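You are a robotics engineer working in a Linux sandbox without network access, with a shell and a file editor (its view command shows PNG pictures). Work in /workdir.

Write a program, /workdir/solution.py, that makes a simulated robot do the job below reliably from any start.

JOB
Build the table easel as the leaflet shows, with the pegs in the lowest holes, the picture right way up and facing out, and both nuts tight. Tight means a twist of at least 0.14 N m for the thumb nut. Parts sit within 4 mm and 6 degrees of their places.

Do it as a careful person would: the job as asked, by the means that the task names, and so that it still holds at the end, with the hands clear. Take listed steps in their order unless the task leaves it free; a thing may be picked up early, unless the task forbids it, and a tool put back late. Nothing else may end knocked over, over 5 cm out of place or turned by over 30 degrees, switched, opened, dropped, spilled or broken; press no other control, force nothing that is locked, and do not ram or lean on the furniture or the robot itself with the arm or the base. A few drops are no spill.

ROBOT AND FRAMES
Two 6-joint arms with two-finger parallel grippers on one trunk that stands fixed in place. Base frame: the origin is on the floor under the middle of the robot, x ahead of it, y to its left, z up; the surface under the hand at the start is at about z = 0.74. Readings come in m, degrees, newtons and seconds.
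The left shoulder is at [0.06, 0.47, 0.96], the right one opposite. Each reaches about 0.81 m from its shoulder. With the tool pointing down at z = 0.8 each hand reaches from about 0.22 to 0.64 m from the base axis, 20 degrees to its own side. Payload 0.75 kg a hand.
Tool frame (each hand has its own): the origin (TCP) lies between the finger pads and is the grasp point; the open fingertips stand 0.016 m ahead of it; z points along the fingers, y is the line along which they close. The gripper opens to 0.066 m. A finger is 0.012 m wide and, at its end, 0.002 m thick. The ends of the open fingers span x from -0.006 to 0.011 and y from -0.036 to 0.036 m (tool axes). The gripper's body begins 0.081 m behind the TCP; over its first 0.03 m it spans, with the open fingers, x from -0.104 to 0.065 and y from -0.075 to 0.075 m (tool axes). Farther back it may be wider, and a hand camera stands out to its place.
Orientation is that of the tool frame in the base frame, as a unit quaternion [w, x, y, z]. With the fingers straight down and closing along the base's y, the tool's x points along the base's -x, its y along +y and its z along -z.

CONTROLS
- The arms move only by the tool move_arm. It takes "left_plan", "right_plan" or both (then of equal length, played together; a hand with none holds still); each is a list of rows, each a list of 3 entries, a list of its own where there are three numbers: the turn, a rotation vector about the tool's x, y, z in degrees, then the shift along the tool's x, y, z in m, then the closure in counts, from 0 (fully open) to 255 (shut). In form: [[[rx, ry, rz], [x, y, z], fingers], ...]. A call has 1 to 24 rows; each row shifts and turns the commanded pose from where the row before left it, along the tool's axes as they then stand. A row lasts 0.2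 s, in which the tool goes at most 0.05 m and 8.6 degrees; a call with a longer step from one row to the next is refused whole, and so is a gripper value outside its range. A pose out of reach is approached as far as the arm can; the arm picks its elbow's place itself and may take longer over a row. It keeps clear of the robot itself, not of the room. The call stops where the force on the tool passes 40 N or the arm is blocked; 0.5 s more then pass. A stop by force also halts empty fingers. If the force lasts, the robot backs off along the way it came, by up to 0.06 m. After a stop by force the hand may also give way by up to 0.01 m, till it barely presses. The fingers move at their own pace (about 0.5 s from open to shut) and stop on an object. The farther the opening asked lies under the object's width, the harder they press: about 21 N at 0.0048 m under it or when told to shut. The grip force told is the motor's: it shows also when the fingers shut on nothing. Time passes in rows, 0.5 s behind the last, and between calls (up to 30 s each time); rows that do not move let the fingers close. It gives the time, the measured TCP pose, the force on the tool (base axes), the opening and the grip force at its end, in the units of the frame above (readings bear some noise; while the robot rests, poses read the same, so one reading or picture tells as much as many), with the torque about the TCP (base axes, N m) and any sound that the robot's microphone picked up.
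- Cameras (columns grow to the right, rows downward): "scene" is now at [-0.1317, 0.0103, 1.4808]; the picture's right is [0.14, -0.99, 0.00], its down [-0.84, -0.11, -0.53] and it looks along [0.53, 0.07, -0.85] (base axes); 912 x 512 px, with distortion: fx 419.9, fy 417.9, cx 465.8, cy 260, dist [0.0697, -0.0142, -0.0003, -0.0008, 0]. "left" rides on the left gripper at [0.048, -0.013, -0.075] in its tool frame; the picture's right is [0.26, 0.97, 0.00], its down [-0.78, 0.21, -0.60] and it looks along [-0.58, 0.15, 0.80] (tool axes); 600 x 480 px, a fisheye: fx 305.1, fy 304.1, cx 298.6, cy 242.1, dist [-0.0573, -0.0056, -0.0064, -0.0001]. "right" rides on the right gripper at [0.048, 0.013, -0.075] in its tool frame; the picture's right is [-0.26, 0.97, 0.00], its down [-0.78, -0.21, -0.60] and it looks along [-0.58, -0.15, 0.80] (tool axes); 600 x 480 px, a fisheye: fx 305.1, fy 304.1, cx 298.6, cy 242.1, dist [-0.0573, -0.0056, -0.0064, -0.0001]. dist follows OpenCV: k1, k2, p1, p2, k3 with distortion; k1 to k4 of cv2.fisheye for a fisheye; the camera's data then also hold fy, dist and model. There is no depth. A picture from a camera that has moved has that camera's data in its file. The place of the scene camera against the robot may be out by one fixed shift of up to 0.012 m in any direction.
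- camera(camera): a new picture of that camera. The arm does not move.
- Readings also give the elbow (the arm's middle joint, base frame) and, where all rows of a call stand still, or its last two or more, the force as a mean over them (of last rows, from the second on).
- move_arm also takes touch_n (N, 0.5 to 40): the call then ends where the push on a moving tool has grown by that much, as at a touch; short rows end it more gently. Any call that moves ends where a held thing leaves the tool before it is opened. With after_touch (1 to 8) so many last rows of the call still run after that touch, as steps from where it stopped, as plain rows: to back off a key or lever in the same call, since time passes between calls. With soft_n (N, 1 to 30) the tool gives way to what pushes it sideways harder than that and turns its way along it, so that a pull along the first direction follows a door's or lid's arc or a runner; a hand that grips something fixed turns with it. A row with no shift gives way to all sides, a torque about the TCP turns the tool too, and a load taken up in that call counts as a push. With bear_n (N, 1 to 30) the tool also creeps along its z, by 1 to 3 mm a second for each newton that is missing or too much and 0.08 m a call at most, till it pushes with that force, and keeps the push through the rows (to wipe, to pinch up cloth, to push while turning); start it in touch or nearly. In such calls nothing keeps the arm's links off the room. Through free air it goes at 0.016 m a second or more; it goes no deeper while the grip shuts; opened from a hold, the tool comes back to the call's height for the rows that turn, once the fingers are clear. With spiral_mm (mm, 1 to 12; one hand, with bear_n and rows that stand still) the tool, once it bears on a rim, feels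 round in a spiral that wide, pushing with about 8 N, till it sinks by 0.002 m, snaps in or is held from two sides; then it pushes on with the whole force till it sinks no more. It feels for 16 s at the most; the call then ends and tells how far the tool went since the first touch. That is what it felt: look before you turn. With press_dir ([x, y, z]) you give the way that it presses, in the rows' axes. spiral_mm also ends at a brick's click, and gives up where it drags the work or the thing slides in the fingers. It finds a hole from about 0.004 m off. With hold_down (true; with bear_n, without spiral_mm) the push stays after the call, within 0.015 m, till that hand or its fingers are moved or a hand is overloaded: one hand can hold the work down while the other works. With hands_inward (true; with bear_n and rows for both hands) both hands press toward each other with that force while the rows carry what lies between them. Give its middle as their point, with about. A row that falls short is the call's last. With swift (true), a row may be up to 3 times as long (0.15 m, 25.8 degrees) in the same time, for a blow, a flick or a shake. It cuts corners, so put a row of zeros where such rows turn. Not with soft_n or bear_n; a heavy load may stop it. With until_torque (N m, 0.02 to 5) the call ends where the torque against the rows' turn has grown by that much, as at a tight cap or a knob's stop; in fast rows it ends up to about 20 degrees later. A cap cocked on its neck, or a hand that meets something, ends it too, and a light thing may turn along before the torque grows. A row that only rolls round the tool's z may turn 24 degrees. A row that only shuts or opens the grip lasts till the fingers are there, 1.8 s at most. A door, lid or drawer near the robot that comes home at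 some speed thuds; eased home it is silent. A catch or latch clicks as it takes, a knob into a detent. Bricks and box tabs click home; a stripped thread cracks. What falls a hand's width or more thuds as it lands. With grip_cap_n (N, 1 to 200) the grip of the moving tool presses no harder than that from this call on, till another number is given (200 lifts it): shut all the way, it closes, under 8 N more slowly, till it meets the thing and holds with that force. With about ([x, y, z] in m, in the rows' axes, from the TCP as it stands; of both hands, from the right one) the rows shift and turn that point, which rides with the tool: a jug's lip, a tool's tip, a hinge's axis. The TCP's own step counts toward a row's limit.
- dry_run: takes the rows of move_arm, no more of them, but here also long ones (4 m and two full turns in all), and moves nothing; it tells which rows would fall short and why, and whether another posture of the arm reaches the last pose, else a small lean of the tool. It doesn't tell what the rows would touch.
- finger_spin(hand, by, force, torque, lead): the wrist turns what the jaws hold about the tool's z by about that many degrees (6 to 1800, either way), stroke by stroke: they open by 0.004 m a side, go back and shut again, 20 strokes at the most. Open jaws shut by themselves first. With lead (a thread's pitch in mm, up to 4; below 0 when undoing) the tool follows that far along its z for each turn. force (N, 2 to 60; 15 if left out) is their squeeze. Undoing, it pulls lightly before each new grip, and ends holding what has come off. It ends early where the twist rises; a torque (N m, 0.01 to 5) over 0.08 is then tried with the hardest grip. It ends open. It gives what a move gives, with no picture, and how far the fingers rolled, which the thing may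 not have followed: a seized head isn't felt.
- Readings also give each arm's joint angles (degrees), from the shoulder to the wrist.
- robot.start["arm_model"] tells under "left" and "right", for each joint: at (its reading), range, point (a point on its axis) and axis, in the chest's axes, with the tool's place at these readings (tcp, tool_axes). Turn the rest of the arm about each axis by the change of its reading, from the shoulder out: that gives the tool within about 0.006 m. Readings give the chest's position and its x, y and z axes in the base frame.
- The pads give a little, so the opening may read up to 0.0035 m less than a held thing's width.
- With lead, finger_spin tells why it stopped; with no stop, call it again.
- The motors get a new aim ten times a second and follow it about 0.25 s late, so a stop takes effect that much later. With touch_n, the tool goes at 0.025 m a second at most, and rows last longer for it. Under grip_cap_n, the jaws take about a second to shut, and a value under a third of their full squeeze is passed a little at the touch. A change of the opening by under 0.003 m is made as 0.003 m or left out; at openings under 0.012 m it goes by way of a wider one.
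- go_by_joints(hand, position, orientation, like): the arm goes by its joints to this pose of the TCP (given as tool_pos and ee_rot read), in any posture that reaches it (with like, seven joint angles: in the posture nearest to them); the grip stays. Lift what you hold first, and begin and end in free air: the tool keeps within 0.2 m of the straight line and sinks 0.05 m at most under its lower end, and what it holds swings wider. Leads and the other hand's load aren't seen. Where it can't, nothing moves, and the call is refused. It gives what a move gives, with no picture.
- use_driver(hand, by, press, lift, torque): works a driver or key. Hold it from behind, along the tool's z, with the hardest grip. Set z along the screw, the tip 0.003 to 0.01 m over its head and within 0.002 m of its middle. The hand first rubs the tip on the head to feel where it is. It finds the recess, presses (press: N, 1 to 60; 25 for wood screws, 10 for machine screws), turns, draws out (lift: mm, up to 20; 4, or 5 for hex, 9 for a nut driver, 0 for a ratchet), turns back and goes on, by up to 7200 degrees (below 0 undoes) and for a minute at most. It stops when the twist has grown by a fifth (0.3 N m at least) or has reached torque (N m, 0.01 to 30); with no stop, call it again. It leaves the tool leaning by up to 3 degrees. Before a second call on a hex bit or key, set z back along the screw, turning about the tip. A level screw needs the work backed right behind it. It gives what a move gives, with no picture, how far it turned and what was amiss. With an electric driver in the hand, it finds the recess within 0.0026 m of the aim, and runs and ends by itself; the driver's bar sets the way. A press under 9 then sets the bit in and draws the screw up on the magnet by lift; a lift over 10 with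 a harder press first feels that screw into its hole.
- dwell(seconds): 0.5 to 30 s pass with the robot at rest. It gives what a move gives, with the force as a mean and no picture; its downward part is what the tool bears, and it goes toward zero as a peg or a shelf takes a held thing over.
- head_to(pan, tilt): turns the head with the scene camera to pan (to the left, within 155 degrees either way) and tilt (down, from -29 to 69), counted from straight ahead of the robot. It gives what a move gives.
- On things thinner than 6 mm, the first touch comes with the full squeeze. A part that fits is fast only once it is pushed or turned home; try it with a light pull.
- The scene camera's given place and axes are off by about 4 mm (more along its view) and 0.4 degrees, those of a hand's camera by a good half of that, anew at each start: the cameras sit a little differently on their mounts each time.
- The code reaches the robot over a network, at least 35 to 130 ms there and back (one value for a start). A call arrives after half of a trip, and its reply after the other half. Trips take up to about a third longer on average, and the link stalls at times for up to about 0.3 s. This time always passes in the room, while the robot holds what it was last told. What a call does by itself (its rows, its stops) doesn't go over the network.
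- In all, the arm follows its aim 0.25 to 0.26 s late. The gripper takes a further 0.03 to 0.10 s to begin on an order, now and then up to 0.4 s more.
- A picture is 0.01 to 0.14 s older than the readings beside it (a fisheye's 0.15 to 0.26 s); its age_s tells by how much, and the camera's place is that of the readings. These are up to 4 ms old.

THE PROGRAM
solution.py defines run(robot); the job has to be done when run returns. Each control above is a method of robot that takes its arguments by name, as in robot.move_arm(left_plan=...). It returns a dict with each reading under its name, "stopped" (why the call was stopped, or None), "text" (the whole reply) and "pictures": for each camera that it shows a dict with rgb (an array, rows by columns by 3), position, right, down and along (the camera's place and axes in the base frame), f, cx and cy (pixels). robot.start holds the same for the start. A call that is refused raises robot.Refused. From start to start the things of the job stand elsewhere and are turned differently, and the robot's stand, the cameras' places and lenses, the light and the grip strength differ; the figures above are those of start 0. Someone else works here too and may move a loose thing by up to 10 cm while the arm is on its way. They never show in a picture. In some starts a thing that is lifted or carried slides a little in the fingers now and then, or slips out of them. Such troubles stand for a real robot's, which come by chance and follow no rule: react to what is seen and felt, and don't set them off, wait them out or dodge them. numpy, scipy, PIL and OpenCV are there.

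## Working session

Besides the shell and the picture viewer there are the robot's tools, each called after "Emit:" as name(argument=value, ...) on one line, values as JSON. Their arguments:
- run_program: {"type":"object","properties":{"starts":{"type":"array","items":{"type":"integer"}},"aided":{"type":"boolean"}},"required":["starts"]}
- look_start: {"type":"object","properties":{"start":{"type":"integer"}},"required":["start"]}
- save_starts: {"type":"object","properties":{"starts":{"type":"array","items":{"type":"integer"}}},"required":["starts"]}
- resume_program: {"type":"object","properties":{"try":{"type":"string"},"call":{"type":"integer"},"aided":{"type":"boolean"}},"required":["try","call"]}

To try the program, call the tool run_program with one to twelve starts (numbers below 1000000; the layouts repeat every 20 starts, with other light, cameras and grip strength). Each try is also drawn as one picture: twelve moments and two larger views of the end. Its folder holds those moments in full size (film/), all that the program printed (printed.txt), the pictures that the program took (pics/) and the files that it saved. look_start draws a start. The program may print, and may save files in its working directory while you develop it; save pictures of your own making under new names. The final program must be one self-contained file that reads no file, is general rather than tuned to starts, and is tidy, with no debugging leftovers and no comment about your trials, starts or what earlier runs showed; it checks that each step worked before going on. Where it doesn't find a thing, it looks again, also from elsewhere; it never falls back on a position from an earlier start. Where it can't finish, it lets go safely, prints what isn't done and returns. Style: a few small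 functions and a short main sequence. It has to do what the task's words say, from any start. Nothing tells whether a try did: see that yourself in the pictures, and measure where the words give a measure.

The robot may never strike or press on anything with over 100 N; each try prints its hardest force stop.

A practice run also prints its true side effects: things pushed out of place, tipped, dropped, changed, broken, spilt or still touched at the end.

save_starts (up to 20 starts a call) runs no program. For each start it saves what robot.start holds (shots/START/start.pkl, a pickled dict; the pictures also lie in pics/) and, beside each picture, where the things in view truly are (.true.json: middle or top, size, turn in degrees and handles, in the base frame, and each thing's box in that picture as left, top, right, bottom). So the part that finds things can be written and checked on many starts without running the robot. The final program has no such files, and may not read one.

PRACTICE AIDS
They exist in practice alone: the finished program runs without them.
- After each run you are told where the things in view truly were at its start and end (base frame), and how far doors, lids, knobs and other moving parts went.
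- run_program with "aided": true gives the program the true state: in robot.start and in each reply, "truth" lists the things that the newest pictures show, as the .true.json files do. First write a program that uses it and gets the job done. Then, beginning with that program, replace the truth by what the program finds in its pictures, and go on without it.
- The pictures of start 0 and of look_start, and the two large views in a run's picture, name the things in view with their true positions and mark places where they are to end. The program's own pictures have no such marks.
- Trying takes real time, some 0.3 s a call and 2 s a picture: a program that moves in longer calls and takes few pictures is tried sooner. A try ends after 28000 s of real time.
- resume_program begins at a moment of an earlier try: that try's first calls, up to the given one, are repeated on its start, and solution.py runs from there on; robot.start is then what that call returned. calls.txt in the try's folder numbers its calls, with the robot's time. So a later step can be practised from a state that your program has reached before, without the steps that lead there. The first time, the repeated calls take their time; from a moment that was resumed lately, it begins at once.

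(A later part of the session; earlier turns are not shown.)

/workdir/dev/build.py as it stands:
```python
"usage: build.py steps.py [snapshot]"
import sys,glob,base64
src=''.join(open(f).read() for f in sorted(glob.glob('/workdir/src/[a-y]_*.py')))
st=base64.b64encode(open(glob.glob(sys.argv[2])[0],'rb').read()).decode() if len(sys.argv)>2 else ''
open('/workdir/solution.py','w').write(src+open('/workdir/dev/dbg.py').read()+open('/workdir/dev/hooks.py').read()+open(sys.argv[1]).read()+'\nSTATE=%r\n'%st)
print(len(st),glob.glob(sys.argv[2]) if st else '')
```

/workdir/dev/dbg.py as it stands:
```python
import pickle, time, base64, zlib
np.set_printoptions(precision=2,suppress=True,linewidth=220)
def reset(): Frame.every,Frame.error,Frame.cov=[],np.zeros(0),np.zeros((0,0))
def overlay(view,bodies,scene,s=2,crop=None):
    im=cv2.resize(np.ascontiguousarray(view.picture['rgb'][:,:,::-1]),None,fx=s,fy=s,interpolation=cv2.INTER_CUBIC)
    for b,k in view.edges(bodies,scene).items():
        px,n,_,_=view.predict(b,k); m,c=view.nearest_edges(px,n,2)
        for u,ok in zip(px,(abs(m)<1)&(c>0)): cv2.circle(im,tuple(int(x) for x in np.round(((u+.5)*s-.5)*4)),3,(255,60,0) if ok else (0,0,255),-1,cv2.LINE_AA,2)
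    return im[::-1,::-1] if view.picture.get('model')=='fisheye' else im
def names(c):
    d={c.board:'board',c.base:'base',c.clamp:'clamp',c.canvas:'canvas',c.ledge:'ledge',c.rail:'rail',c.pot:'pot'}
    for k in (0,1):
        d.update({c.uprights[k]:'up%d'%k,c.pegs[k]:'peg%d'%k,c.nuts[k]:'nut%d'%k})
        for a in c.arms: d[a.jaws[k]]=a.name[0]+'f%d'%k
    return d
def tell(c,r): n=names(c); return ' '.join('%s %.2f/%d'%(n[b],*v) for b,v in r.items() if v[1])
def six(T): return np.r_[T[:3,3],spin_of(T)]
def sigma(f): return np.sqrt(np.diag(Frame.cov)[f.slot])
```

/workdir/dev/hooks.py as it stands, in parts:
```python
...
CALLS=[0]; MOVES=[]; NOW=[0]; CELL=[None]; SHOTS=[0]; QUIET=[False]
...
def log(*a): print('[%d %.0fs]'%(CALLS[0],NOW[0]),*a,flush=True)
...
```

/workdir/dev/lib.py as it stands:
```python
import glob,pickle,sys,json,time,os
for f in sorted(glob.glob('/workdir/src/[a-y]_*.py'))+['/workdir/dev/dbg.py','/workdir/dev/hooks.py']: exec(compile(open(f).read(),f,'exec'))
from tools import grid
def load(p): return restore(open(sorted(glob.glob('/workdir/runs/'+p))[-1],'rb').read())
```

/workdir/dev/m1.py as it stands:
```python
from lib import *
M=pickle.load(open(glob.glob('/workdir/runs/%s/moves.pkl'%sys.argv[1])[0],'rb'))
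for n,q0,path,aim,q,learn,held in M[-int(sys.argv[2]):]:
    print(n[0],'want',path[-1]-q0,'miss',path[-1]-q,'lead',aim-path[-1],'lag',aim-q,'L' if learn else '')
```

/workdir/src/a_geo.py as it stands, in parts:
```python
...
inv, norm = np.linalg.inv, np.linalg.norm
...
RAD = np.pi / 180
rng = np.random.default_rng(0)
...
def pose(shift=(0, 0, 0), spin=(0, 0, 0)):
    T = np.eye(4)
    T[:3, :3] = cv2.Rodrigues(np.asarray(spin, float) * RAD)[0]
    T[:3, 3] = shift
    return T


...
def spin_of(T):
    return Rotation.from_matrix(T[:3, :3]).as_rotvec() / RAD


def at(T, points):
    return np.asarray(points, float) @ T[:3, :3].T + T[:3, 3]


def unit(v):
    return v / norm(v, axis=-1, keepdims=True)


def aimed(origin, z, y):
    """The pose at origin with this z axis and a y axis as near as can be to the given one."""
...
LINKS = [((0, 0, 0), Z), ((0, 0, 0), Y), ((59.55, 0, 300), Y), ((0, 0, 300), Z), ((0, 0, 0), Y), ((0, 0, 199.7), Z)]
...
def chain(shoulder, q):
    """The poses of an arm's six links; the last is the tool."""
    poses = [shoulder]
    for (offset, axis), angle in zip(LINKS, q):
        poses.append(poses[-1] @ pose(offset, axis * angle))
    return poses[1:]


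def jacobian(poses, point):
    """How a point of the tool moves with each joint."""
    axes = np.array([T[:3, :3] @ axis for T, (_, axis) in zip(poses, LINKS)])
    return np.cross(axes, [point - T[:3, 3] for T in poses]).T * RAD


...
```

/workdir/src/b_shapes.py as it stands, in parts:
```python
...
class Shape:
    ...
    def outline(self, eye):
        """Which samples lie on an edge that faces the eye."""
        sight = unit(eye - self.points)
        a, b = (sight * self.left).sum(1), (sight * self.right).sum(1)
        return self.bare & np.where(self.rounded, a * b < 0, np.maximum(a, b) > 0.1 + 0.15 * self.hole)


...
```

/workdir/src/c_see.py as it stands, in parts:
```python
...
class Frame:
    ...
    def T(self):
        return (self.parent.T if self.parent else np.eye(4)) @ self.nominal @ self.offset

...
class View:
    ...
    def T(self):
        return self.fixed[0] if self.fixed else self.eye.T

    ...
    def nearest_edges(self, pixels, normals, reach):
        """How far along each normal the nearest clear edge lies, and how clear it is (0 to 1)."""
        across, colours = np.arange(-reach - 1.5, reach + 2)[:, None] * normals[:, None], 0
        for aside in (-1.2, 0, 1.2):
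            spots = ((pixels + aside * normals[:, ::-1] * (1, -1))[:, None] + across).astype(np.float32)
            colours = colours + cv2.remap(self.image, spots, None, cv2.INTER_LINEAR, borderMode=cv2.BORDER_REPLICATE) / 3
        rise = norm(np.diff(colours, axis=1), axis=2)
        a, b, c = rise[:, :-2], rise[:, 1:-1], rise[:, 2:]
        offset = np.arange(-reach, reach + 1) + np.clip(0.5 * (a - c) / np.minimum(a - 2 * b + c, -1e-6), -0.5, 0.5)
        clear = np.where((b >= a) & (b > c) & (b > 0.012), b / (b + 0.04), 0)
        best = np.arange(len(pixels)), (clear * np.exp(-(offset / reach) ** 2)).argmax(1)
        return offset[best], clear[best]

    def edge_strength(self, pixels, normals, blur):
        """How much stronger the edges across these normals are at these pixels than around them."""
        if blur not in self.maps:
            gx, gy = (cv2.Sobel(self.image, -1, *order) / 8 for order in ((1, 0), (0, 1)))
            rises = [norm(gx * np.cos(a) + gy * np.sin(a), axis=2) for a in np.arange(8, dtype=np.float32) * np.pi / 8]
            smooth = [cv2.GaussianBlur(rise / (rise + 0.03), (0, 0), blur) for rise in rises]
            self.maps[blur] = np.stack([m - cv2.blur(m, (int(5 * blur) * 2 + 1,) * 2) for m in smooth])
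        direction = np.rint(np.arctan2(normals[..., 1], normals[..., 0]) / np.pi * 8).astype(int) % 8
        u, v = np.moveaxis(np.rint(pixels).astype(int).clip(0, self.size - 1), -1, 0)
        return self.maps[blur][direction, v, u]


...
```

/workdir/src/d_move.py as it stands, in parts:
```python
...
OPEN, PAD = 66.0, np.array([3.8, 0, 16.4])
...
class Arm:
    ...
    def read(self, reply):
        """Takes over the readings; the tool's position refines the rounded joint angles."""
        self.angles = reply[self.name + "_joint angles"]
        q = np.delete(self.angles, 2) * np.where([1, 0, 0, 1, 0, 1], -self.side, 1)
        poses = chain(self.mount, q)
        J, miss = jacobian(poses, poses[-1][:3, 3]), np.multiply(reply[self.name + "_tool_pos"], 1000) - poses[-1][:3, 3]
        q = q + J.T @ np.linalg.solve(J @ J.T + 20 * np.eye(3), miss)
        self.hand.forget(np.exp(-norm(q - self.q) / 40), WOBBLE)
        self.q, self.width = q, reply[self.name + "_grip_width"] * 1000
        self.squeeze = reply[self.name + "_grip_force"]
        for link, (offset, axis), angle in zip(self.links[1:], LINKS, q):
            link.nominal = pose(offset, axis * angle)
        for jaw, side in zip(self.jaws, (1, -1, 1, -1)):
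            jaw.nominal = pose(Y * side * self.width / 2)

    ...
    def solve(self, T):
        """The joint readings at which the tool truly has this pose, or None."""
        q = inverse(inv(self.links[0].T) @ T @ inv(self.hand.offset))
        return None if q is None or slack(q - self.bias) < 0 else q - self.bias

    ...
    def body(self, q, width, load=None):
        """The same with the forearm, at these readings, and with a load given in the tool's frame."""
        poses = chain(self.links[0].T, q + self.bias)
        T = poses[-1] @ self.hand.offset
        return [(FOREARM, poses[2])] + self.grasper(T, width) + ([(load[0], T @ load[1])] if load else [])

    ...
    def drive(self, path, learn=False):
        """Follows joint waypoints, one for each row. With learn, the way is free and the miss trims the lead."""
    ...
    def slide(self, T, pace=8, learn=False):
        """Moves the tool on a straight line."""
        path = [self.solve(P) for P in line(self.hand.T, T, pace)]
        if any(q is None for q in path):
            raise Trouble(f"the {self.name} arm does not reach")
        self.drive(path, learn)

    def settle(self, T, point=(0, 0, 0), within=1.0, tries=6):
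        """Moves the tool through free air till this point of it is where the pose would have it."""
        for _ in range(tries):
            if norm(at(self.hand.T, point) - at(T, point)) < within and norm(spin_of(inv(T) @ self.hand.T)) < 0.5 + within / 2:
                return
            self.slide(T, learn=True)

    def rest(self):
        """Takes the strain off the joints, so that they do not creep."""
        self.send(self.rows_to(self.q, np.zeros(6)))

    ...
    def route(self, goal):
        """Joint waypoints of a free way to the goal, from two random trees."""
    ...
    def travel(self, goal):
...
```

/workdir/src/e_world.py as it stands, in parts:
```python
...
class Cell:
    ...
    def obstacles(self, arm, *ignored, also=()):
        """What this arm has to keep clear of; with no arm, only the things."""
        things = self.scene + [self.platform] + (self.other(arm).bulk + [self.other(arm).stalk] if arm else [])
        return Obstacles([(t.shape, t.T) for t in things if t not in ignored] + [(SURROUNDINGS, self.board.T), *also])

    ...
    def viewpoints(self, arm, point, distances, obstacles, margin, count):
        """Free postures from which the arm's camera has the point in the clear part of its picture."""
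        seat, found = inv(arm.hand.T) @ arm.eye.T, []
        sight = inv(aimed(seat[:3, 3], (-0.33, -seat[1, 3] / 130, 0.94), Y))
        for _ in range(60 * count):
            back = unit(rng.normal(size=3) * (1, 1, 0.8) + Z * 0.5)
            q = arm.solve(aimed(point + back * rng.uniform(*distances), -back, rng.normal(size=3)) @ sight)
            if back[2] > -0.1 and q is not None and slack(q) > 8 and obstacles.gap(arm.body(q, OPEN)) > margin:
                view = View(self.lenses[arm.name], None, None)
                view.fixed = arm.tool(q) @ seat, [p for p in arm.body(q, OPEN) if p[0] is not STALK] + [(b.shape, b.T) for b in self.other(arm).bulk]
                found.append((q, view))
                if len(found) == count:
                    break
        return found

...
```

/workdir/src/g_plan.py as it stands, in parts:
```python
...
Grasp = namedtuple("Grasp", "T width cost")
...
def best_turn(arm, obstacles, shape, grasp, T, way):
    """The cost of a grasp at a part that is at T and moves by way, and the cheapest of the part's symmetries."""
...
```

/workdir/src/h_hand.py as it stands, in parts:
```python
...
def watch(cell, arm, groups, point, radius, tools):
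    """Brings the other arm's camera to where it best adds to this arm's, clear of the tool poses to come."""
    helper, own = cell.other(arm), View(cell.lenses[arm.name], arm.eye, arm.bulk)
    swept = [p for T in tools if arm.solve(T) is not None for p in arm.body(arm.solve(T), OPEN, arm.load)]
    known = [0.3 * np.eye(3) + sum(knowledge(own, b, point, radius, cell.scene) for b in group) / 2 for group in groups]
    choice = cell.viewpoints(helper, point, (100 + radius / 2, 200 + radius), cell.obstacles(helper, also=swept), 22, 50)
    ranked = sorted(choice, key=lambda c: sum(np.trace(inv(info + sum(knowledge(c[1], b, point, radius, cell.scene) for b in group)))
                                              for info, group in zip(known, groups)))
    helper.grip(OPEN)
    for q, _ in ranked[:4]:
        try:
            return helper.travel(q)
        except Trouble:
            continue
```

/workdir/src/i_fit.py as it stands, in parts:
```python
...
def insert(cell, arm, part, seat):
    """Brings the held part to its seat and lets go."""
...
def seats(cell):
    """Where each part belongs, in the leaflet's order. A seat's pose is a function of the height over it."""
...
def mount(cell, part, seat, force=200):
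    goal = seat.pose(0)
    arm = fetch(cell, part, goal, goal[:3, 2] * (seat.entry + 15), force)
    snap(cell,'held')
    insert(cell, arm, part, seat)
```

```bash
cd /workdir/runs/013_start5; head -75 printed.txt | cut -c1-200; python - <<'E'
import cv2,numpy as np
cv2.imwrite('/workdir/v/a.png',np.hstack([cv2.imread('look_%04d.jpg'%k) for k in (311,317)]))
E
```

```text
[70 154s] plan pot 4.960498171498813 [('left', array([ 1.,  2., 30.]), array([ 0.3,  0.4, -0.9]))]
[75 163s] look ['l'] pot 0.80/94
[81 168s] look ['l'] pot 0.80/94
[92 180s] look ['l'] pot 0.68/94
[103 206s] look ['l', 'r'] pot 0.81/155 base 0.82/1260
[110 212s] look ['l', 'r'] pot 0.81/171 base 0.80/1150
[111 214s] near [-0.71  2.35  9.36]
[113 216s] push -3.0 [-0.76  0.29 -2.95] [-7.6, 9.9, 4.7]
[117 217s] look ['l', 'r'] pot 0.80/119 base 0.80/1018
[117 217s] seen [-0.31 -0.02 -2.68] [0.56 0.15 0.02] [-0.02 -0.53  0.77 -0.55  1.02  0.3 ]
[123 223s] look ['l', 'r'] pot 0.84/140 base 0.85/1307
[123 223s] final [-0.32  0.58 -2.63] [ 1.29 -0.25  0.07] base [30.06  1.16  0.13  0.01 -0.01 -0.15]
[123 223s] plan up0 15.709254988150654 [('left', array([-4.,  0., 98.]), array([-0.9,  0. , -0.5])), ('right', array([  4.,   0., 131.]), array([ 0.7,  0. , -0.7]))]
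[131 241s] look ['l'] up0 0.93/160
[136 245s] look ['l'] up0 0.92/158 base 0.47/105
[146 255s] look ['l'] up0 0.95/157
[155 269s] look ['r', 'l'] up0 0.98/339
[162 275s] look ['r', 'l'] up0 0.96/320
[172 286s] look ['r'] up0 0.90/136
[186 319s] look ['l', 'r'] up0 0.89/284 base 0.83/1144 pot 0.84/118
[196 327s] look ['l', 'r'] up0 0.88/319 base 0.85/1121 pot 0.87/108
[197 330s] near [-2.39 -0.79 37.8 ]
[201 334s] failed [ 2.7  -1.17 37.77]
[207 338s] look ['l', 'r'] up0 0.88/317 base 0.87/1163 pot 0.87/106
[208 340s] near [-3.55 -0.6  38.69]
[212 344s] failed [ 3.09  0.25 38.68]
[218 348s] look ['l', 'r'] up0 0.91/328 base 0.86/1148 pot 0.88/108
[219 350s] near [ 0.02 -0.57 39.71]
[221 353s] push -3.0 [ 0.36  0.44 -0.08] [0.8, 1.5, 7.4]
[225 355s] look ['l', 'r'] up0 0.92/265 base 0.84/1182 pot 0.88/101
[225 355s] seen [-0.25  0.12 -0.27] [0.01 0.19 0.54] [ 0.12  0.16 -0.07  0.03 -5.33 -0.05]
[231 360s] look ['l', 'r'] up0 0.93/324 base 0.85/1315 pot 0.87/117
[231 360s] final [-0.2   0.29 -0.24] [0.02 0.62 0.38] base [29.68 -0.01  0.05 -0.03 -0.05 -0.02]
[231 360s] plan up1 4.973057815347362 [('left', array([ -5.,   0., 134.]), array([-1. ,  0. , -0.3]))]
[240 384s] look ['l'] up1 0.98/177 nut0 0.33/113
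[245 388s] look ['l'] up1 0.79/177 nut0 0.28/90
[253 397s] look ['l'] up1 0.79/175 nut0 0.35/112
[261 411s] look ['l', 'r'] up1 0.87/175 base 0.88/438 up0 0.95/65 pot 0.83/23
[269 417s] look ['l', 'r'] up1 0.89/175 base 0.89/443 up0 0.96/69 pot 0.78/23
[270 419s] near [-1.08  0.47 35.34]
[275 426s] push -3.0 [1.17 0.42 3.56] [3.0, -4.2, 7.9]
[279 428s] look ['l', 'r'] up1 0.91/148 base 0.82/416 up0 0.94/79 pot 1.00/6
[279 428s] seen [-0.67  0.32  3.44] [ 0.19 -0.51  0.03] [ 0.4  -0.89 -0.01 -0.17 -1.49 -0.45]
[283 434s] push -3.0 [ 1.85 -0.52  3.19] [3.3, -7.5, 9.9]
[287 435s] look ['l', 'r'] up1 0.90/148 base 0.80/420 up0 0.93/83 pot 1.00/6
[287 435s] seen [-0.24  0.22  3.31] [ 0.41 -0.66 -0.18] [ 0.43 -0.95 -0.33  0.12 -1.97 -0.34]
[291 441s] push -3.0 [ 0.43 -0.32  3.38] [0.5, -1.3, 8.8]
[295 443s] look ['l', 'r'] up1 0.89/148 base 0.83/409 up0 0.94/80 pot 1.00/6
[295 443s] seen [-0.62  0.41  3.63] [-0.22 -0.78 -0.17] [ 0.73 -0.99 -0.49  0.09 -1.81 -0.32]
[301 448s] look ['l', 'r'] up1 0.91/152 base 0.85/542 up0 0.97/131 pot 0.88/50
[301 448s] final [-0.97  0.08  2.89] [-0.1  -0.5  -0.01] base [30.89 -0.82  0.05 -0.02 -0.03 -0.26]
[301 448s] plan peg0 11.983984194094669 [('left', array([-3.,  1.,  8.]), array([-0.7,  0.2, -0.7]))]
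[307 463s] look ['l'] peg0 0.51/51 nut0 0.14/90
[311 466s] look ['l'] peg0 0.54/50 nut0 0.20/64
[317 473s] look ['l'] peg0 0.13/54 nut0 0.24/68
Traceback (most recent call last):
  File "solution.py", line 1119, in run
    try: steps(c)
         ~~~~~^^^
  File "solution.py", line 1126, in steps
    mount(c,part,seat,10 if part is c.pot else 200); snap(c,names(c)[part])
    ~~~~~^^^^^^^^^^^^^^^^^^^^^^^^^^^^^^^^^^^^^^^^^^
  File "solution.py", line 1042, in mount
    arm = fetch(cell, part, goal, goal[:3, 2] * (seat.entry + 15), force)
  File "solution.py", line 908, in fetch
    pick(cell, arm, part, grasp, force)
    ~~~~^^^^^^^^^^^^^^^^^^^^^^^^^^^^^^^
  File "solution.py", line 894, in pick
    sight(cell, [arm], part, SHIFTED)
    ~~~~~^^^^^^^^^^^^^^^^^^^^^^^^^^^^
  File "solution.py", line 869, in sight
    raise Trouble("a part is not where it was")
<run_path>.Trouble: a part is not where it was
```

View /workdir/v/a.png

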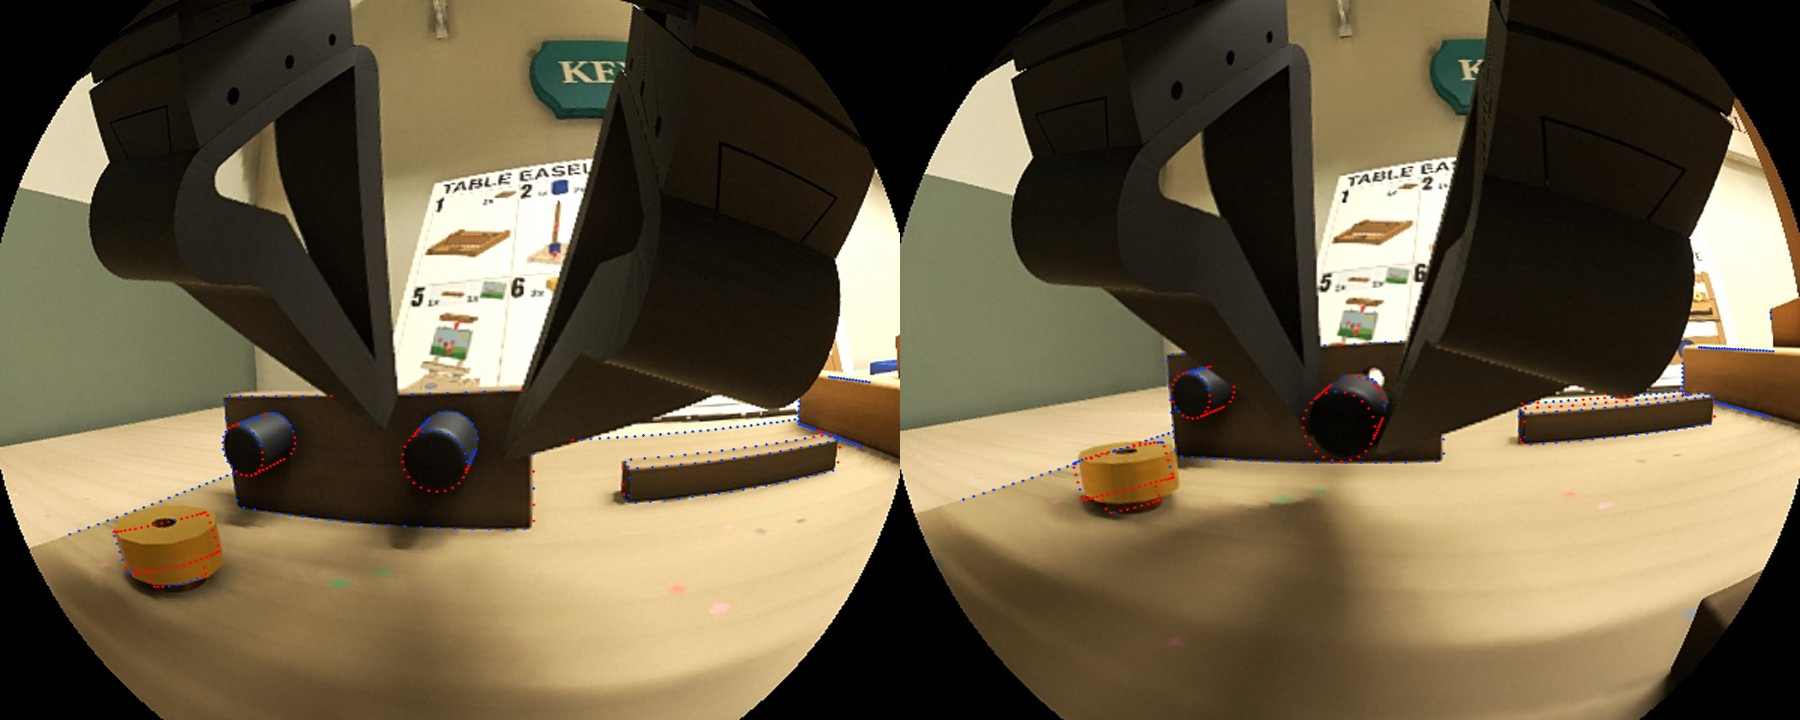

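```bash
cd /workdir/runs/013_start5; python - <<'E'
import cv2,numpy as np
r=lambda k: cv2.imread('look_%04d.jpg'%k)
cv2.imwrite('/workdir/v/a.png',np.vstack([np.hstack([r(245),r(253)]),r(269)]))
E
cd ../../dev; python - <<'E'
from lib import *
for t in ('pot','up0','up1','end'):
    c=load('013_start5/snap_*_%s.pkl'%t); print(t,six(inv(c.board.T)@c.nuts[0].T),sigma(c.nuts[0]),c.right.q,c.left.q)
E
```

```text
pot [-15.91 346.89  -0.7  -16.37   5.02  -0.16] [0.38 1.27 0.36 1.91 0.99 0.99] [  30.39   24.66  121.98  104.7    33.71 -123.7 ] [-51.69  43.59  72.11  -9.    33.71  15.6 ]
up0 [-16.46 345.25  -0.66 -15.94   5.81  -0.25] [0.2  0.42 0.15 0.78 0.64 0.99] [  47.3    30.59   80.7   -41.2    47.01 -105.2 ] [-59.19  38.22  97.92 138.    31.2   58.4 ]
up1 [-16.45 345.56  -0.65 -16.54   6.39  -0.32] [0.16 0.31 0.11 0.45 0.44 0.97] [ -5.51 -27.5  125.08   1.09  76.99  -2.  ] [-59.99  46.52  71.5   81.8   53.89  72.7 ]
end [-16.45 345.52  -0.64 -16.54   6.39  -0.32] [0.16 0.31 0.11 0.45 0.44 0.97] [ -5.6  -27.59 124.98   1.1   76.98  -2.1 ] [ -46.09   35.92  114.5    90.1    42.19 -118.6 ]
```

View /workdir/v/a.png

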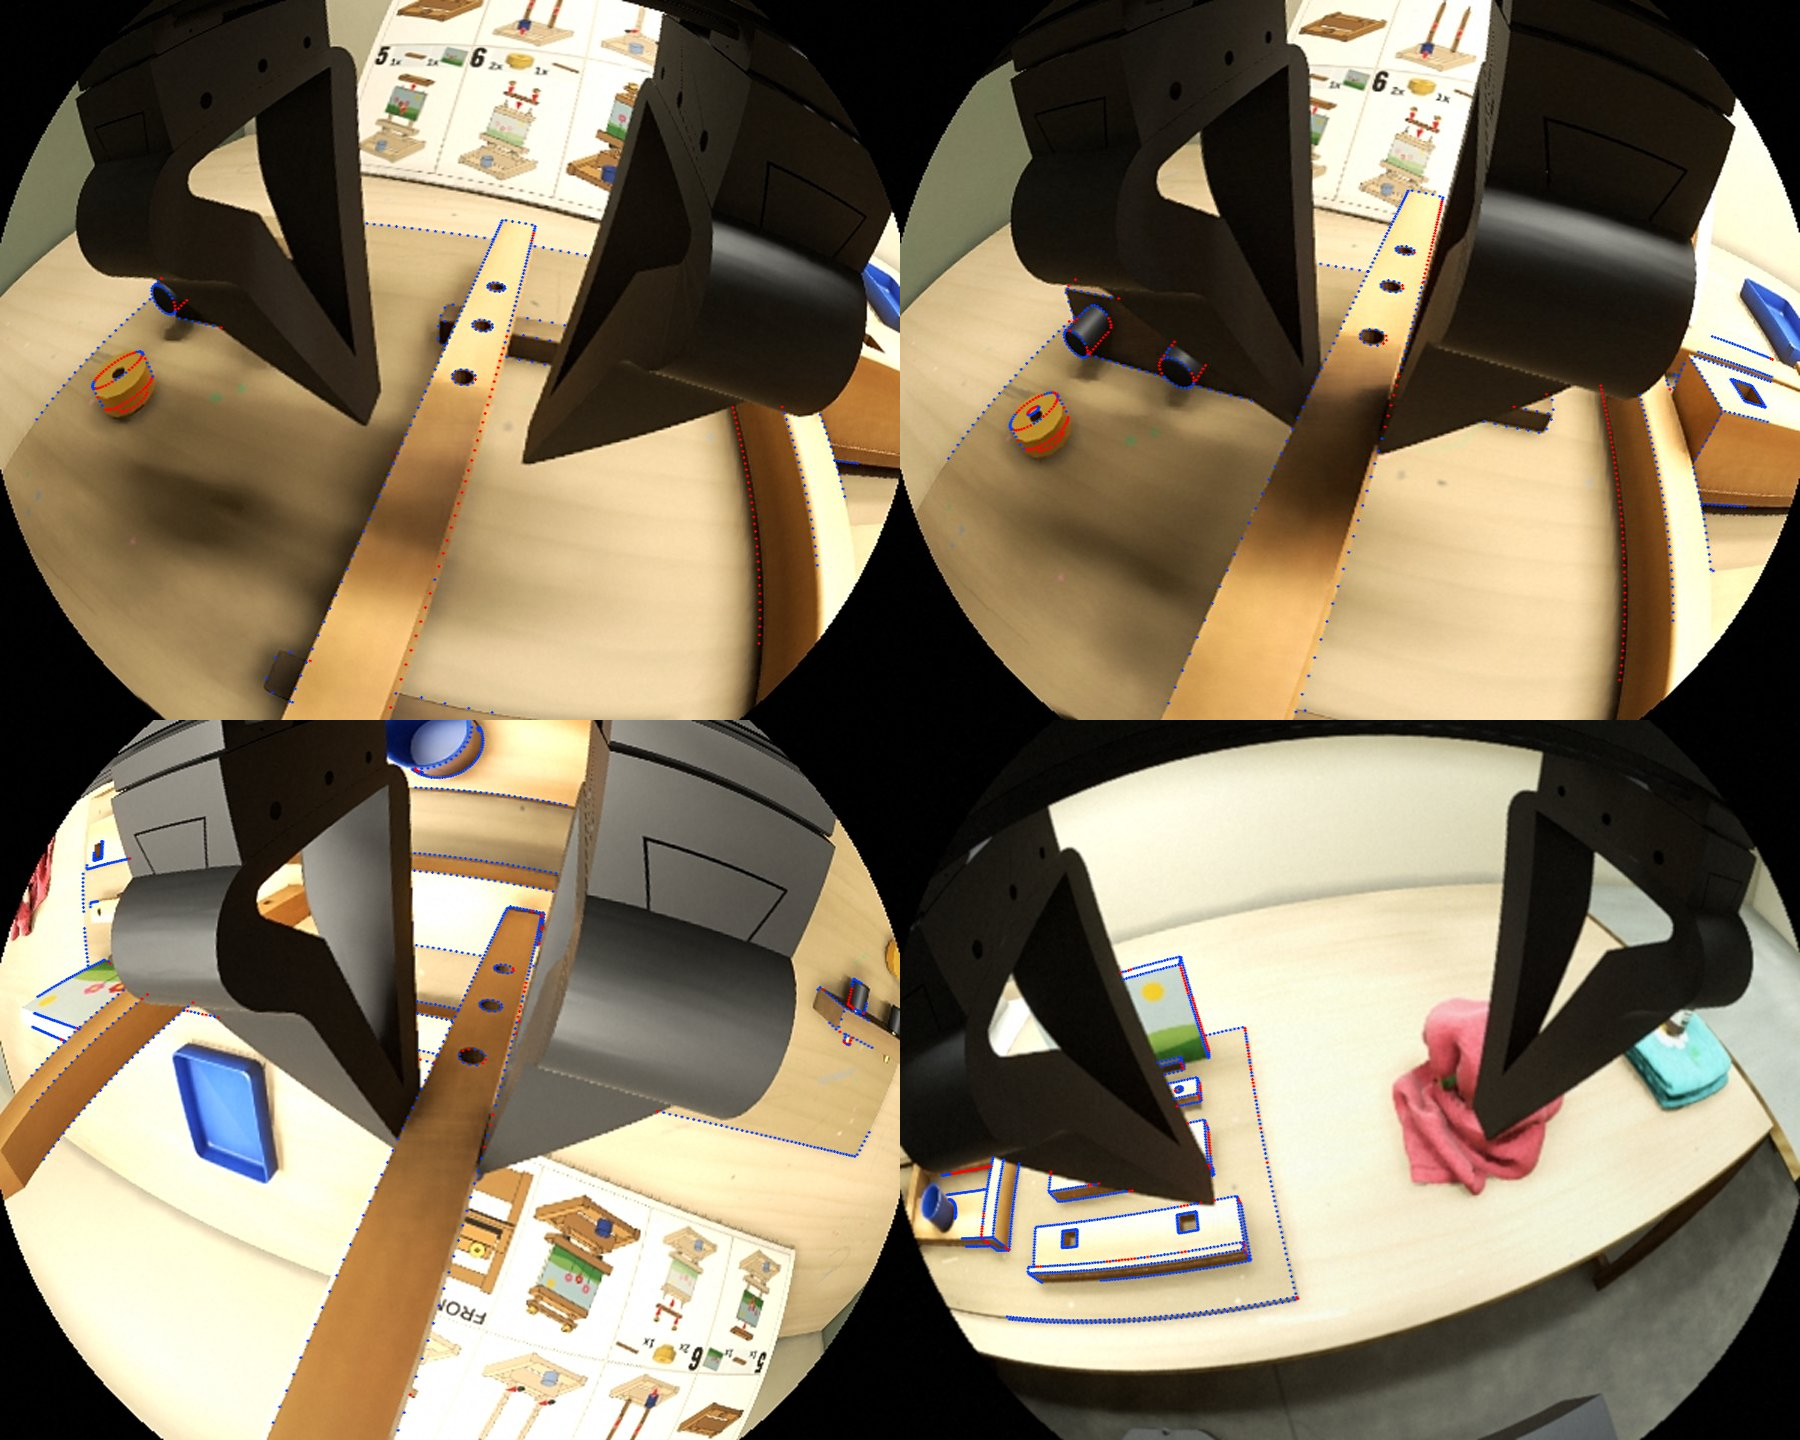

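```bash
cd /workdir/dev; export OMP_NUM_THREADS=1; python m1.py 013_start5 200 | grep -n "^r" | sed -n 12,48p | cut -c1-215; python - <<'E'
from lib import *
c=load('013_start5/snap_29*_in.pkl')
part=c.uprights[1]; seat=seats(c)[part]; arm=c.left
tool=lambda h: seat.pose(h)@inv(arm.load[1])
swept=[p for T in [tool(h) @ pose(-Z * back) for h in (37,18,0) for back in (0, 35)] for p in arm.body(arm.solve(T), OPEN, arm.load)]
t=time.time(); ch=c.viewpoints(c.right,seat.pose(37)[:3,3],(120,240),c.obstacles(c.right,also=swept),22,50); print(len(ch),time.time()-t)
for q,v in ch[:6]:
    t=time.time()
    try: print(q,len(c.right.route(q)),time.time()-t)
    except Trouble as e: print(q,e,time.time()-t)
E
```

```text
47:r want [ 0.06 -0.23  0.09 -0.1  -0.19  0.11] miss [-0.04  0.03 -0.36 -0.09  0.2   0.21] lead [ 0.19 -1.77  0.35 -0.26 -0.44  0.4 ] lag [ 0.15 -1.74 -0.01 -0.35 -0.23  0.62] L
48:r want [-0.04  0.03 -0.36 -0.09  0.2   0.22] miss [-0.05  0.09 -0.13  0.2   0.09 -0.18] lead [-0.07 -0.88 -0.65 -0.31  0.18  0.5 ] lag [-0.13 -0.8  -0.79 -0.11  0.27  0.32] L
52:r want [   8.5    42.71  -47.61  -92.52   16.71 -211.65] miss [ 0.02 -0.67 -0.18 -0.43  0.11  0.15] lead [ 0.18  0.11  0.2  -0.23 -0.34 -0.31] lag [ 0.2  -0.56  0.02 -0.66 -0.23 -0.16] 
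53:r want [ 0.02 -0.67 -0.18 -0.43  0.11  0.15] miss [ 0.02  0.12 -0.2   0.07  0.11 -0.25] lead [ 0.01 -2.91 -0.71 -0.22  0.22  0.41] lag [ 0.03 -2.79 -0.91 -0.16  0.32  0.17] L
56:r want [-0.41  0.29  2.01  0.45 -2.43 -1.23] miss [ 0.02 -0.51  0.02 -0.16  0.19 -0.03] lead [-0.1   0.11  0.21  0.5  -0.34 -0.34] lag [-0.09 -0.4   0.23  0.34 -0.16 -0.37] L
57:r want [ 0.02 -0.51  0.03 -0.17  0.17 -0.02] miss [ 0.08  0.47 -0.27 -0.16 -0.02 -0.02] lead [ 0.02 -2.84 -0.31 -0.2   0.26  0.01] lag [ 0.1  -2.38 -0.57 -0.36  0.23 -0.01] L
58:r want [ 0.08  0.47 -0.27 -0.16 -0.03 -0.02] miss [-0.06 -0.   -0.26  0.03  0.16 -0.12] lead [ 0.16 -0.06 -0.77 -0.26  0.02 -0.01] lag [ 0.1  -0.06 -1.03 -0.23  0.19 -0.12] L
59:r want [-0.06 -0.   -0.26  0.03  0.16 -0.11] miss [-0.03 -0.23 -0.11 -0.26 -0.19  0.19] lead [-0.1  -1.36 -0.84  0.05  0.25 -0.33] lag [-0.13 -1.59 -0.95 -0.21  0.06 -0.14] L
60:r want [-0.03 -0.23 -0.1  -0.26 -0.19  0.19] miss [-0.02 -0.09  0.03  0.23  0.44 -0.41] lead [ 0.05 -2.65 -0.87 -0.25 -0.26  0.31] lag [ 0.03 -2.74 -0.84 -0.02  0.18 -0.1 ] L
61:r want [-0.02 -0.09  0.03  0.23  0.44 -0.41] miss [-0.03 -0.04  0.04 -0.17 -0.34 -0.11] lead [ 0.03 -2.68 -0.36  0.4   0.18 -0.25] lag [ 0.   -2.72 -0.32  0.23 -0.16 -0.36] L
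62:r want [ 0.25 -0.27  1.62 -2.35 -1.88  2.03] miss [-0.08  0.04 -0.22 -0.16 -0.21  0.03] lead [ 0.15 -2.69  0.22 -0.16 -0.08  0.14] lag [ 0.07 -2.65  0.   -0.32 -0.29  0.17] L
63:r want [ 0.03  0.32  0.95 -0.84 -1.41  1.12] miss [ 0.01  0.37  0.26  0.55 -0.08  0.12] lead [-0.03 -0.01  0.13 -0.22 -0.17  0.15] lag [-0.02  0.36  0.39  0.33 -0.26  0.26] 
64:r want [ 0.17  0.15  0.62  0.42 -0.12  0.37] miss [0.31 0.26 0.23 0.64 0.59 0.17] lead [ 0.12 -0.01  0.13  0.33 -0.17  0.16] lag [0.43 0.24 0.37 0.96 0.42 0.32] 
65:r want [0.39 0.15 0.39 0.58 0.58 0.29] miss [0.38 0.17 0.39 0.57 0.47 0.09] lead [ 0.11 -0.02  0.14  0.33  0.06  0.15] lag [0.49 0.15 0.52 0.9  0.52 0.24] 
66:r want [0.4  0.21 0.33 0.58 0.5  0.09] miss [ 0.31  0.23  0.43  0.48 -0.01  0.09] lead [ 0.11 -0.02  0.12  0.34  0.06 -0.18] lag [ 0.42  0.22  0.55  0.82  0.05 -0.09] 
67:r want [-0.07  0.15 -1.69  1.57  1.67 -1.81] miss [-0.06 -0.48 -0.01 -0.13  0.07 -0.21] lead [-0.12 -0.01 -0.85  0.33  0.05 -0.3 ] lag [-0.18 -0.49 -0.85  0.2   0.12 -0.5 ] L
68:r want [-0.06 -0.48 -0.   -0.14  0.06 -0.2 ] miss [-0.02 -0.06 -0.07 -0.03  0.17  0.2 ] lead [-0.14 -2.67 -0.33 -0.23 -0.12 -0.37] lag [-0.17 -2.73 -0.4  -0.26  0.05 -0.17] L
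69:r want [ 0.49 -0.18  1.59 -3.01 -1.45  3.29] miss [-0.14  0.32 -0.5  -0.21 -0.14 -0.01] lead [ 0.11 -2.68  0.15 -0.23 -0.18  0.15] lag [-0.03 -2.36 -0.35 -0.44 -0.32  0.14] L
70:r want [-0.02  0.64  0.61 -0.96 -1.27  1.16] miss [-0.05  0.62  0.1   0.33 -0.06  0.16] lead [-0.02 -0.17 -0.04 -0.33 -0.25  0.17] lag [-0.06  0.45  0.06 -0.01 -0.31  0.33] 
71:r want [-0.01  0.45  0.38  0.25 -0.13  0.28] miss [ 0.11  0.44  0.19  0.56  0.28 -0.22] lead [-0.04 -0.17 -0.05  0.28 -0.23  0.14] lag [ 0.06  0.27  0.14  0.83  0.05 -0.07] 
72:r want [0.21 0.13 0.69 0.42 0.18 0.04] miss [0.23 0.14 0.66 0.41 0.26 0.04] lead [ 0.06 -0.17 -0.06  0.28  0.1  -0.12] lag [ 0.29 -0.03  0.6   0.7   0.36 -0.08] 
73:r want [0.2  0.08 0.77 0.4  0.2  0.04] miss [0.18 0.19 0.57 0.5  0.3  0.04] lead [ 0.06 -0.18 -0.04  0.27  0.09 -0.11] lag [ 0.24  0.01  0.52  0.77  0.39 -0.06] 
74:r want [-0.06  0.31 -1.91  1.74  2.11 -1.98] miss [-0.05 -0.04 -0.55  0.04  0.3   0.02] lead [-0.15 -0.18 -0.79  0.26  0.08 -0.29] lag [-0.21 -0.23 -1.34  0.3   0.38 -0.27] L
75:r want [-0.05 -0.04 -0.55  0.03  0.3   0.02] miss [ 0.04 -0.08  0.19 -0.17 -0.29  0.02] lead [-0.18 -2.55 -1.02 -0.05  0.21 -0.07] lag [-0.13 -2.62 -0.83 -0.22 -0.08 -0.06] L
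76:r want [ 0.56 -0.29  2.28 -3.54 -2.09  3.71] miss [ 0.04 -0.26  0.57 -0.35 -0.51  0.51] lead [ 0.07 -2.56 -0.04 -0.32 -0.23  0.16] lag [ 0.12 -2.82  0.53 -0.67 -0.74  0.67] L
77:r want [ 0.16  0.1   1.63 -1.2  -1.57  1.79] miss [ 0.04 -0.33  0.03 -0.28  0.14  0.39] lead [ 0.09 -0.15  0.2  -0.45 -0.44  0.36] lag [ 0.13 -0.48  0.23 -0.73 -0.3   0.75] 
78:r want [ 0.45  1.45  3.72 -3.88 -3.8   5.72] miss [-0.    0.39 -0.27  0.21  0.3   0.02] lead [ 0.09 -0.15  0.21 -0.45 -0.44  0.37] lag [ 0.08  0.23 -0.06 -0.24 -0.14  0.39] 
79:r want [ 1.93 -5.06  3.58  0.41  2.3   0.46] miss [ 0.01 -0.06 -0.01 -0.38  0.   -0.14] lead [ 0.09 -2.57  0.23  0.27  0.1   0.32] lag [ 0.1  -2.63  0.22 -0.1   0.1   0.17] 
80:r want [-52.03 -57.89  45.35  42.56  29.8  103.82] miss [ 0.08 -0.32 -0.18 -0.23  0.3   0.12] lead [-0.16 -0.78  0.21  0.29  0.1   0.36] lag [-0.08 -1.1   0.03  0.05  0.4   0.49] 
81:r want [ 0.08 -0.32 -0.18 -0.23  0.3   0.12] miss [ 0.18 -0.12  0.11 -0.04 -0.    0.02] lead [ 0.09 -0.78 -0.92 -0.45  0.1   0.37] lag [ 0.27 -0.9  -0.82 -0.49  0.1   0.4 ] L
1 2.0004239082336426
[ 37.25  30.32 114.85 157.53  30.28 133.29] 2 0.09563612937927246
```

```bash
cd /workdir/src; python - <<'E'
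s=open('a_geo.py').read()
s=s.replace('''    """How a point of the tool moves with each joint."""
    axes = np.array([T[:3, :3] @ axis for T, (_, axis) in zip(poses, LINKS)])
    return np.cross(axes, [point - T[:3, 3] for T in poses]).T * RAD''','''    """How a point of the tool shifts, and how the tool turns, with each joint."""
    axes = np.array([T[:3, :3] @ axis for T, (_, axis) in zip(poses, LINKS)])
    return np.cross(axes, [point - T[:3, 3] for T in poses]).T * RAD, axes.T''')
open('a_geo.py','w').write(s)
s=open('d_move.py').read()
s=s.replace("J, miss = jacobian(poses, poses[-1][:3, 3]), np","J, miss = jacobian(poses, poses[-1][:3, 3])[0], np")
old=s[s.index("    def settle(self"):s.index("    def rest(self")]
s=s.replace(old,'''    def nudge(self, T, point, learn=False):
        """A short move of this point of the tool. The shoulder sticks and slips, so the other joints stand in for it."""
        q = self.solve(T)
        if q is None or norm(at(T, point) - at(self.hand.T, point)) > 12:
            return self.slide(T, learn=learn)
        poses = chain(self.mount, q)
        shift, spin = jacobian(poses, at(poses[-1], point))
        J = np.vstack([shift, spin * 0.3])
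        spared = np.insert(np.linalg.lstsq(np.delete(J, 1, 1), J[:, 1], rcond=None)[0], 1, -1) * (q[1] - self.q[1])
        self.drive([q + spared * (norm(spin @ spared) < 1 and abs(spared).max() < 3)], learn)

    def settle(self, T, point, within, tries=6):
        """Moves the tool through free air till this point of it is where the pose would have it."""
        for _ in range(tries):
            if norm(at(self.hand.T, point) - at(T, point)) < within and norm(spin_of(inv(T) @ self.hand.T)) < 1.2:
                return
            self.nudge(T, point, learn=True)

''')
open('d_move.py','w').write(s)
s=open('b_shapes.py').read()
s=s.replace("np.maximum(a, b) > 0.1 + 0.15 * self.hole","np.maximum(a, b) > 0.02 + 0.23 * self.hole")
open('b_shapes.py','w').write(s)
s=open('c_see.py').read()
s=s.replace("""        clear = np.where((b >= a) & (b > c) & (b > 0.012), b / (b + 0.04), 0)
""","""        contrast = b / (colours[:, 1:-2] + colours[:, 2:-1] + 0.01).mean(2) ** 0.45
        clear = np.where((b >= a) & (b > c) & (contrast > 0.013), contrast / (contrast + 0.045), 0)
""")
s=s.replace("cv2.Sobel(self.image, -1, *order)","cv2.Sobel(self.image ** 0.6, -1, *order)")
open('c_see.py','w').write(s)
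s=open('e_world.py').read()
s=s.replace("""        for _ in range(60 * count):
            back = unit(rng.normal(size=3) * (1, 1, 0.8) + Z * 0.5)
            q = arm.solve(aimed(point + back * rng.uniform(*distances), -back, rng.normal(size=3)) @ sight)
""","""        for _ in range(150 * count):
            back = unit(rng.normal(size=3) * 0.8 + Z * 0.4 + unit(arm.mount[:3, 3] - point) * 0.7)
            q = arm.solve(aimed(point + back * rng.uniform(*distances), rng.normal(-back, 0.12), rng.normal(size=3)) @ sight)
""")
open('e_world.py','w').write(s)
s=open('h_hand.py').read()
s=s.replace("(100 + radius / 2, 200 + radius), cell.obstacles(helper, also=swept), 22, 50)","(100 + radius / 2, 260 + radius), cell.obstacles(helper, also=swept), 20, 50)")
open('h_hand.py','w').write(s)
E
cd ../dev; ls ../runs/013_start5/*.pkl; cat > s5.py <<'E'
def steps(c):
    part=c.uprights[0]; seat=seats(c)[part]; arm=a=c.right
    grasp = Grasp(inv(arm.load[1]), arm.width, 0)
    _, S = best_turn(arm, c.obstacles(None, part), part.shape, grasp, seat.pose(0), seat.pose(0)[:3, 2] * (seat.entry + 15))
    part.nominal = part.nominal @ inv(S)
    tool=lambda h: seat.pose(60+h)@inv(a.load[1])
    rel=lambda: six(inv(seat.pose(60))@part.T)
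    a.travel(a.solve(tool(10))); p=a.load[1][:3,3]
    for mode in (0,1,2,0,1,2):
        out=[]
        for k in range(10):
            n=CALLS[0]
            if mode==0: a.slide(tool(2.5),learn=True); a.slide(tool(2.5),learn=True); e=rel(); a.slide(tool(-4))
            if mode==1: a.settle(tool(2),p,1.0); e=rel(); a.nudge(tool(-4),p)
            if mode==2: a.nudge(tool(3),p); e=rel(); a.nudge(tool(-4),p)
            out.append(np.r_[e[:3]-Z*2,rel()[:3]+Z*4,norm(rel()[3:]),CALLS[0]-n])
        out=np.array(out); log(mode,'mean',out.mean(0),'sd',out.std(0),'lat',np.sort(norm(out[:,3:5],axis=1)).round(1))
E
python build.py s5.py '../runs/013_start5/snap_172_held.pkl'; grep -n "" ../runs/013_start5/calls.txt | sed -n '1,3p;170,174p'
```

```text
../runs/013_start5/moves.pkl
../runs/013_start5/snap_117_in.pkl
../runs/013_start5/snap_123_pot.pkl
../runs/013_start5/snap_175_held.pkl
../runs/013_start5/snap_225_in.pkl
../runs/013_start5/snap_231_up0.pkl
../runs/013_start5/snap_253_held.pkl
../runs/013_start5/snap_295_in.pkl
../runs/013_start5/snap_301_up1.pkl
../runs/013_start5/snap_317_end.pkl
../runs/013_start5/snap_92_held.pkl
1:1 0.1 s camera
2:2 6.0 s move_arm
3:3 6.8 s move_arm
170:170 284.9 s move_arm
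171:171 285.6 s move_arm
172:172 285.7 s camera
173:173 291.9 s move_arm
174:174 293.9 s move_armTraceback (most recent call last):
  File "/workdir/dev/build.py", line 4, in <module>
    st=base64.b64encode(open(glob.glob(sys.argv[2])[0],'rb').read()).decode() if len(sys.argv)>2 else ''
                             ~~~~~~~~~~~~~~~~~~~~~~^^^
IndexError: list index out of range
```

```bash
cd /workdir/dev; python build.py s5.py '../runs/013_start5/snap_175_held.pkl'
```

```text
376472 ['../runs/013_start5/snap_175_held.pkl']
```

Emit:
resume_program(try="013_start5", call=175)

```text
start 5: the program ran to its end; ended at 458 s after 190 calls; force stops 0; side effects: easel upright0 is still touched; picture: runs/014_start5/film.png
truly, at the start (base frame, m): easel upright middle [0.478, 0.115, 0.769], turned -90.0 degrees; ledge peg middle [0.528, 0.293, 0.777], turned -90.0 degrees; easel upright middle [0.478, 0.165, 0.769], turned -90.0 degrees; ledge peg middle [0.528, 0.237, 0.777], turned -90.0 degrees; canvas ledge middle [0.393, -0.315, 0.761], turned -90.0 degrees; flower canvas middle [0.614, -0.315, 0.812], turned -90.0 degrees; canvas clamp bar middle [0.477, -0.315, 0.762], turned -90.0 degrees; easel head rail middle [0.549, -0.315, 0.764], turned -90.0 degrees; blue dipper pot middle [0.563, 0.367, 0.768], turned 116.0 degrees; thumb nut middle [0.361, 0.212, 0.756], turned 100.0 degrees; thumb nut middle [0.472, 0.294, 0.756], turned -156.0 degrees; easel base middle [0.519, -0.05, 0.776], turned -90.0 degrees; easel work board middle [0.489, -0.05, 0.764], turned -90.0 degrees
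truly, at the end (base frame, m): easel upright middle [0.555, -0.11, 0.95], turned -90.0 degrees; ledge peg middle [0.528, 0.293, 0.777], turned -90.0 degrees; easel upright middle [0.478, 0.165, 0.769], turned -90.0 degrees; ledge peg middle [0.528, 0.237, 0.777], turned -90.0 degrees; canvas ledge middle [0.393, -0.315, 0.761], turned -90.0 degrees; flower canvas middle [0.614, -0.315, 0.812], turned -90.0 degrees; canvas clamp bar middle [0.477, -0.315, 0.762], turned -90.0 degrees; easel head rail middle [0.549, -0.315, 0.764], turned -90.0 degrees; blue dipper pot middle [0.439, -0.05, 0.779], turned -5.0 degrees; thumb nut middle [0.361, 0.212, 0.756], turned 100.0 degrees; thumb nut middle [0.472, 0.294, 0.756], turned -156.0 degrees; easel base middle [0.519, -0.05, 0.776], turned -90.0 degrees; easel work board middle [0.489, -0.05, 0.764], turned -90.0 degrees; blue tray middle [0.749, -0.235, 0.752], turned -90.0 degrees; easel leaflet middle [0.827, 0.133, 0.873], turned -102.0 degrees
[208 331s] 0 mean [-0.25 -0.5   0.5  -0.75  0.   -1.65  0.22  3.  ] sd [0.98 0.85 1.64 0.62 0.94 1.4  0.09 0.  ] lat [0.4 0.6 1.1 1.3 1.5 1.5 1.5 1.6 1.7 1.7]
[255 369s] 1 mean [-0.3  -0.12 -0.67  0.09  0.26  1.23  0.19  4.7 ] sd [0.39 0.48 1.01 0.52 0.77 1.42 0.09 2.15] lat [0.1 0.4 0.5 0.6 0.9 0.9 1.  1.  1.1 1.9]
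[275 384s] 2 mean [-0.96  0.53  0.57 -0.81  0.26  0.92  0.32  2.  ] sd [0.98 0.95 1.34 0.56 0.57 0.83 0.1  0.  ] lat [0.4 0.4 0.4 0.6 0.6 0.9 1.2 1.3 1.7 2.4]
[305 411s] 0 mean [-0.01  0.18  0.21 -0.54 -0.8  -2.02  0.31  3.  ] sd [0.49 0.72 1.45 0.78 0.73 1.72 0.16 0.  ] lat [0.1 0.8 0.9 1.  1.1 1.4 1.5 1.9 2.  2.3]
[345 442s] 1 mean [-0.03  0.03 -0.15 -0.04 -0.81  0.25  0.34  4.  ] sd [0.4  0.5  1.03 0.68 0.63 1.16 0.1  1.26] lat [0.4 0.5 0.6 0.8 0.8 1.2 1.3 1.6 1.8 2.1]
[365 458s] 2 mean [-0.91  0.14  0.05 -0.85 -0.98 -0.68  0.45  2.  ] sd [0.71 0.88 1.55 0.88 0.9  2.24 0.14 0.  ] lat [0.9 1.3 1.3 1.4 1.6 1.6 1.9 2.  2.2 3. ]
```

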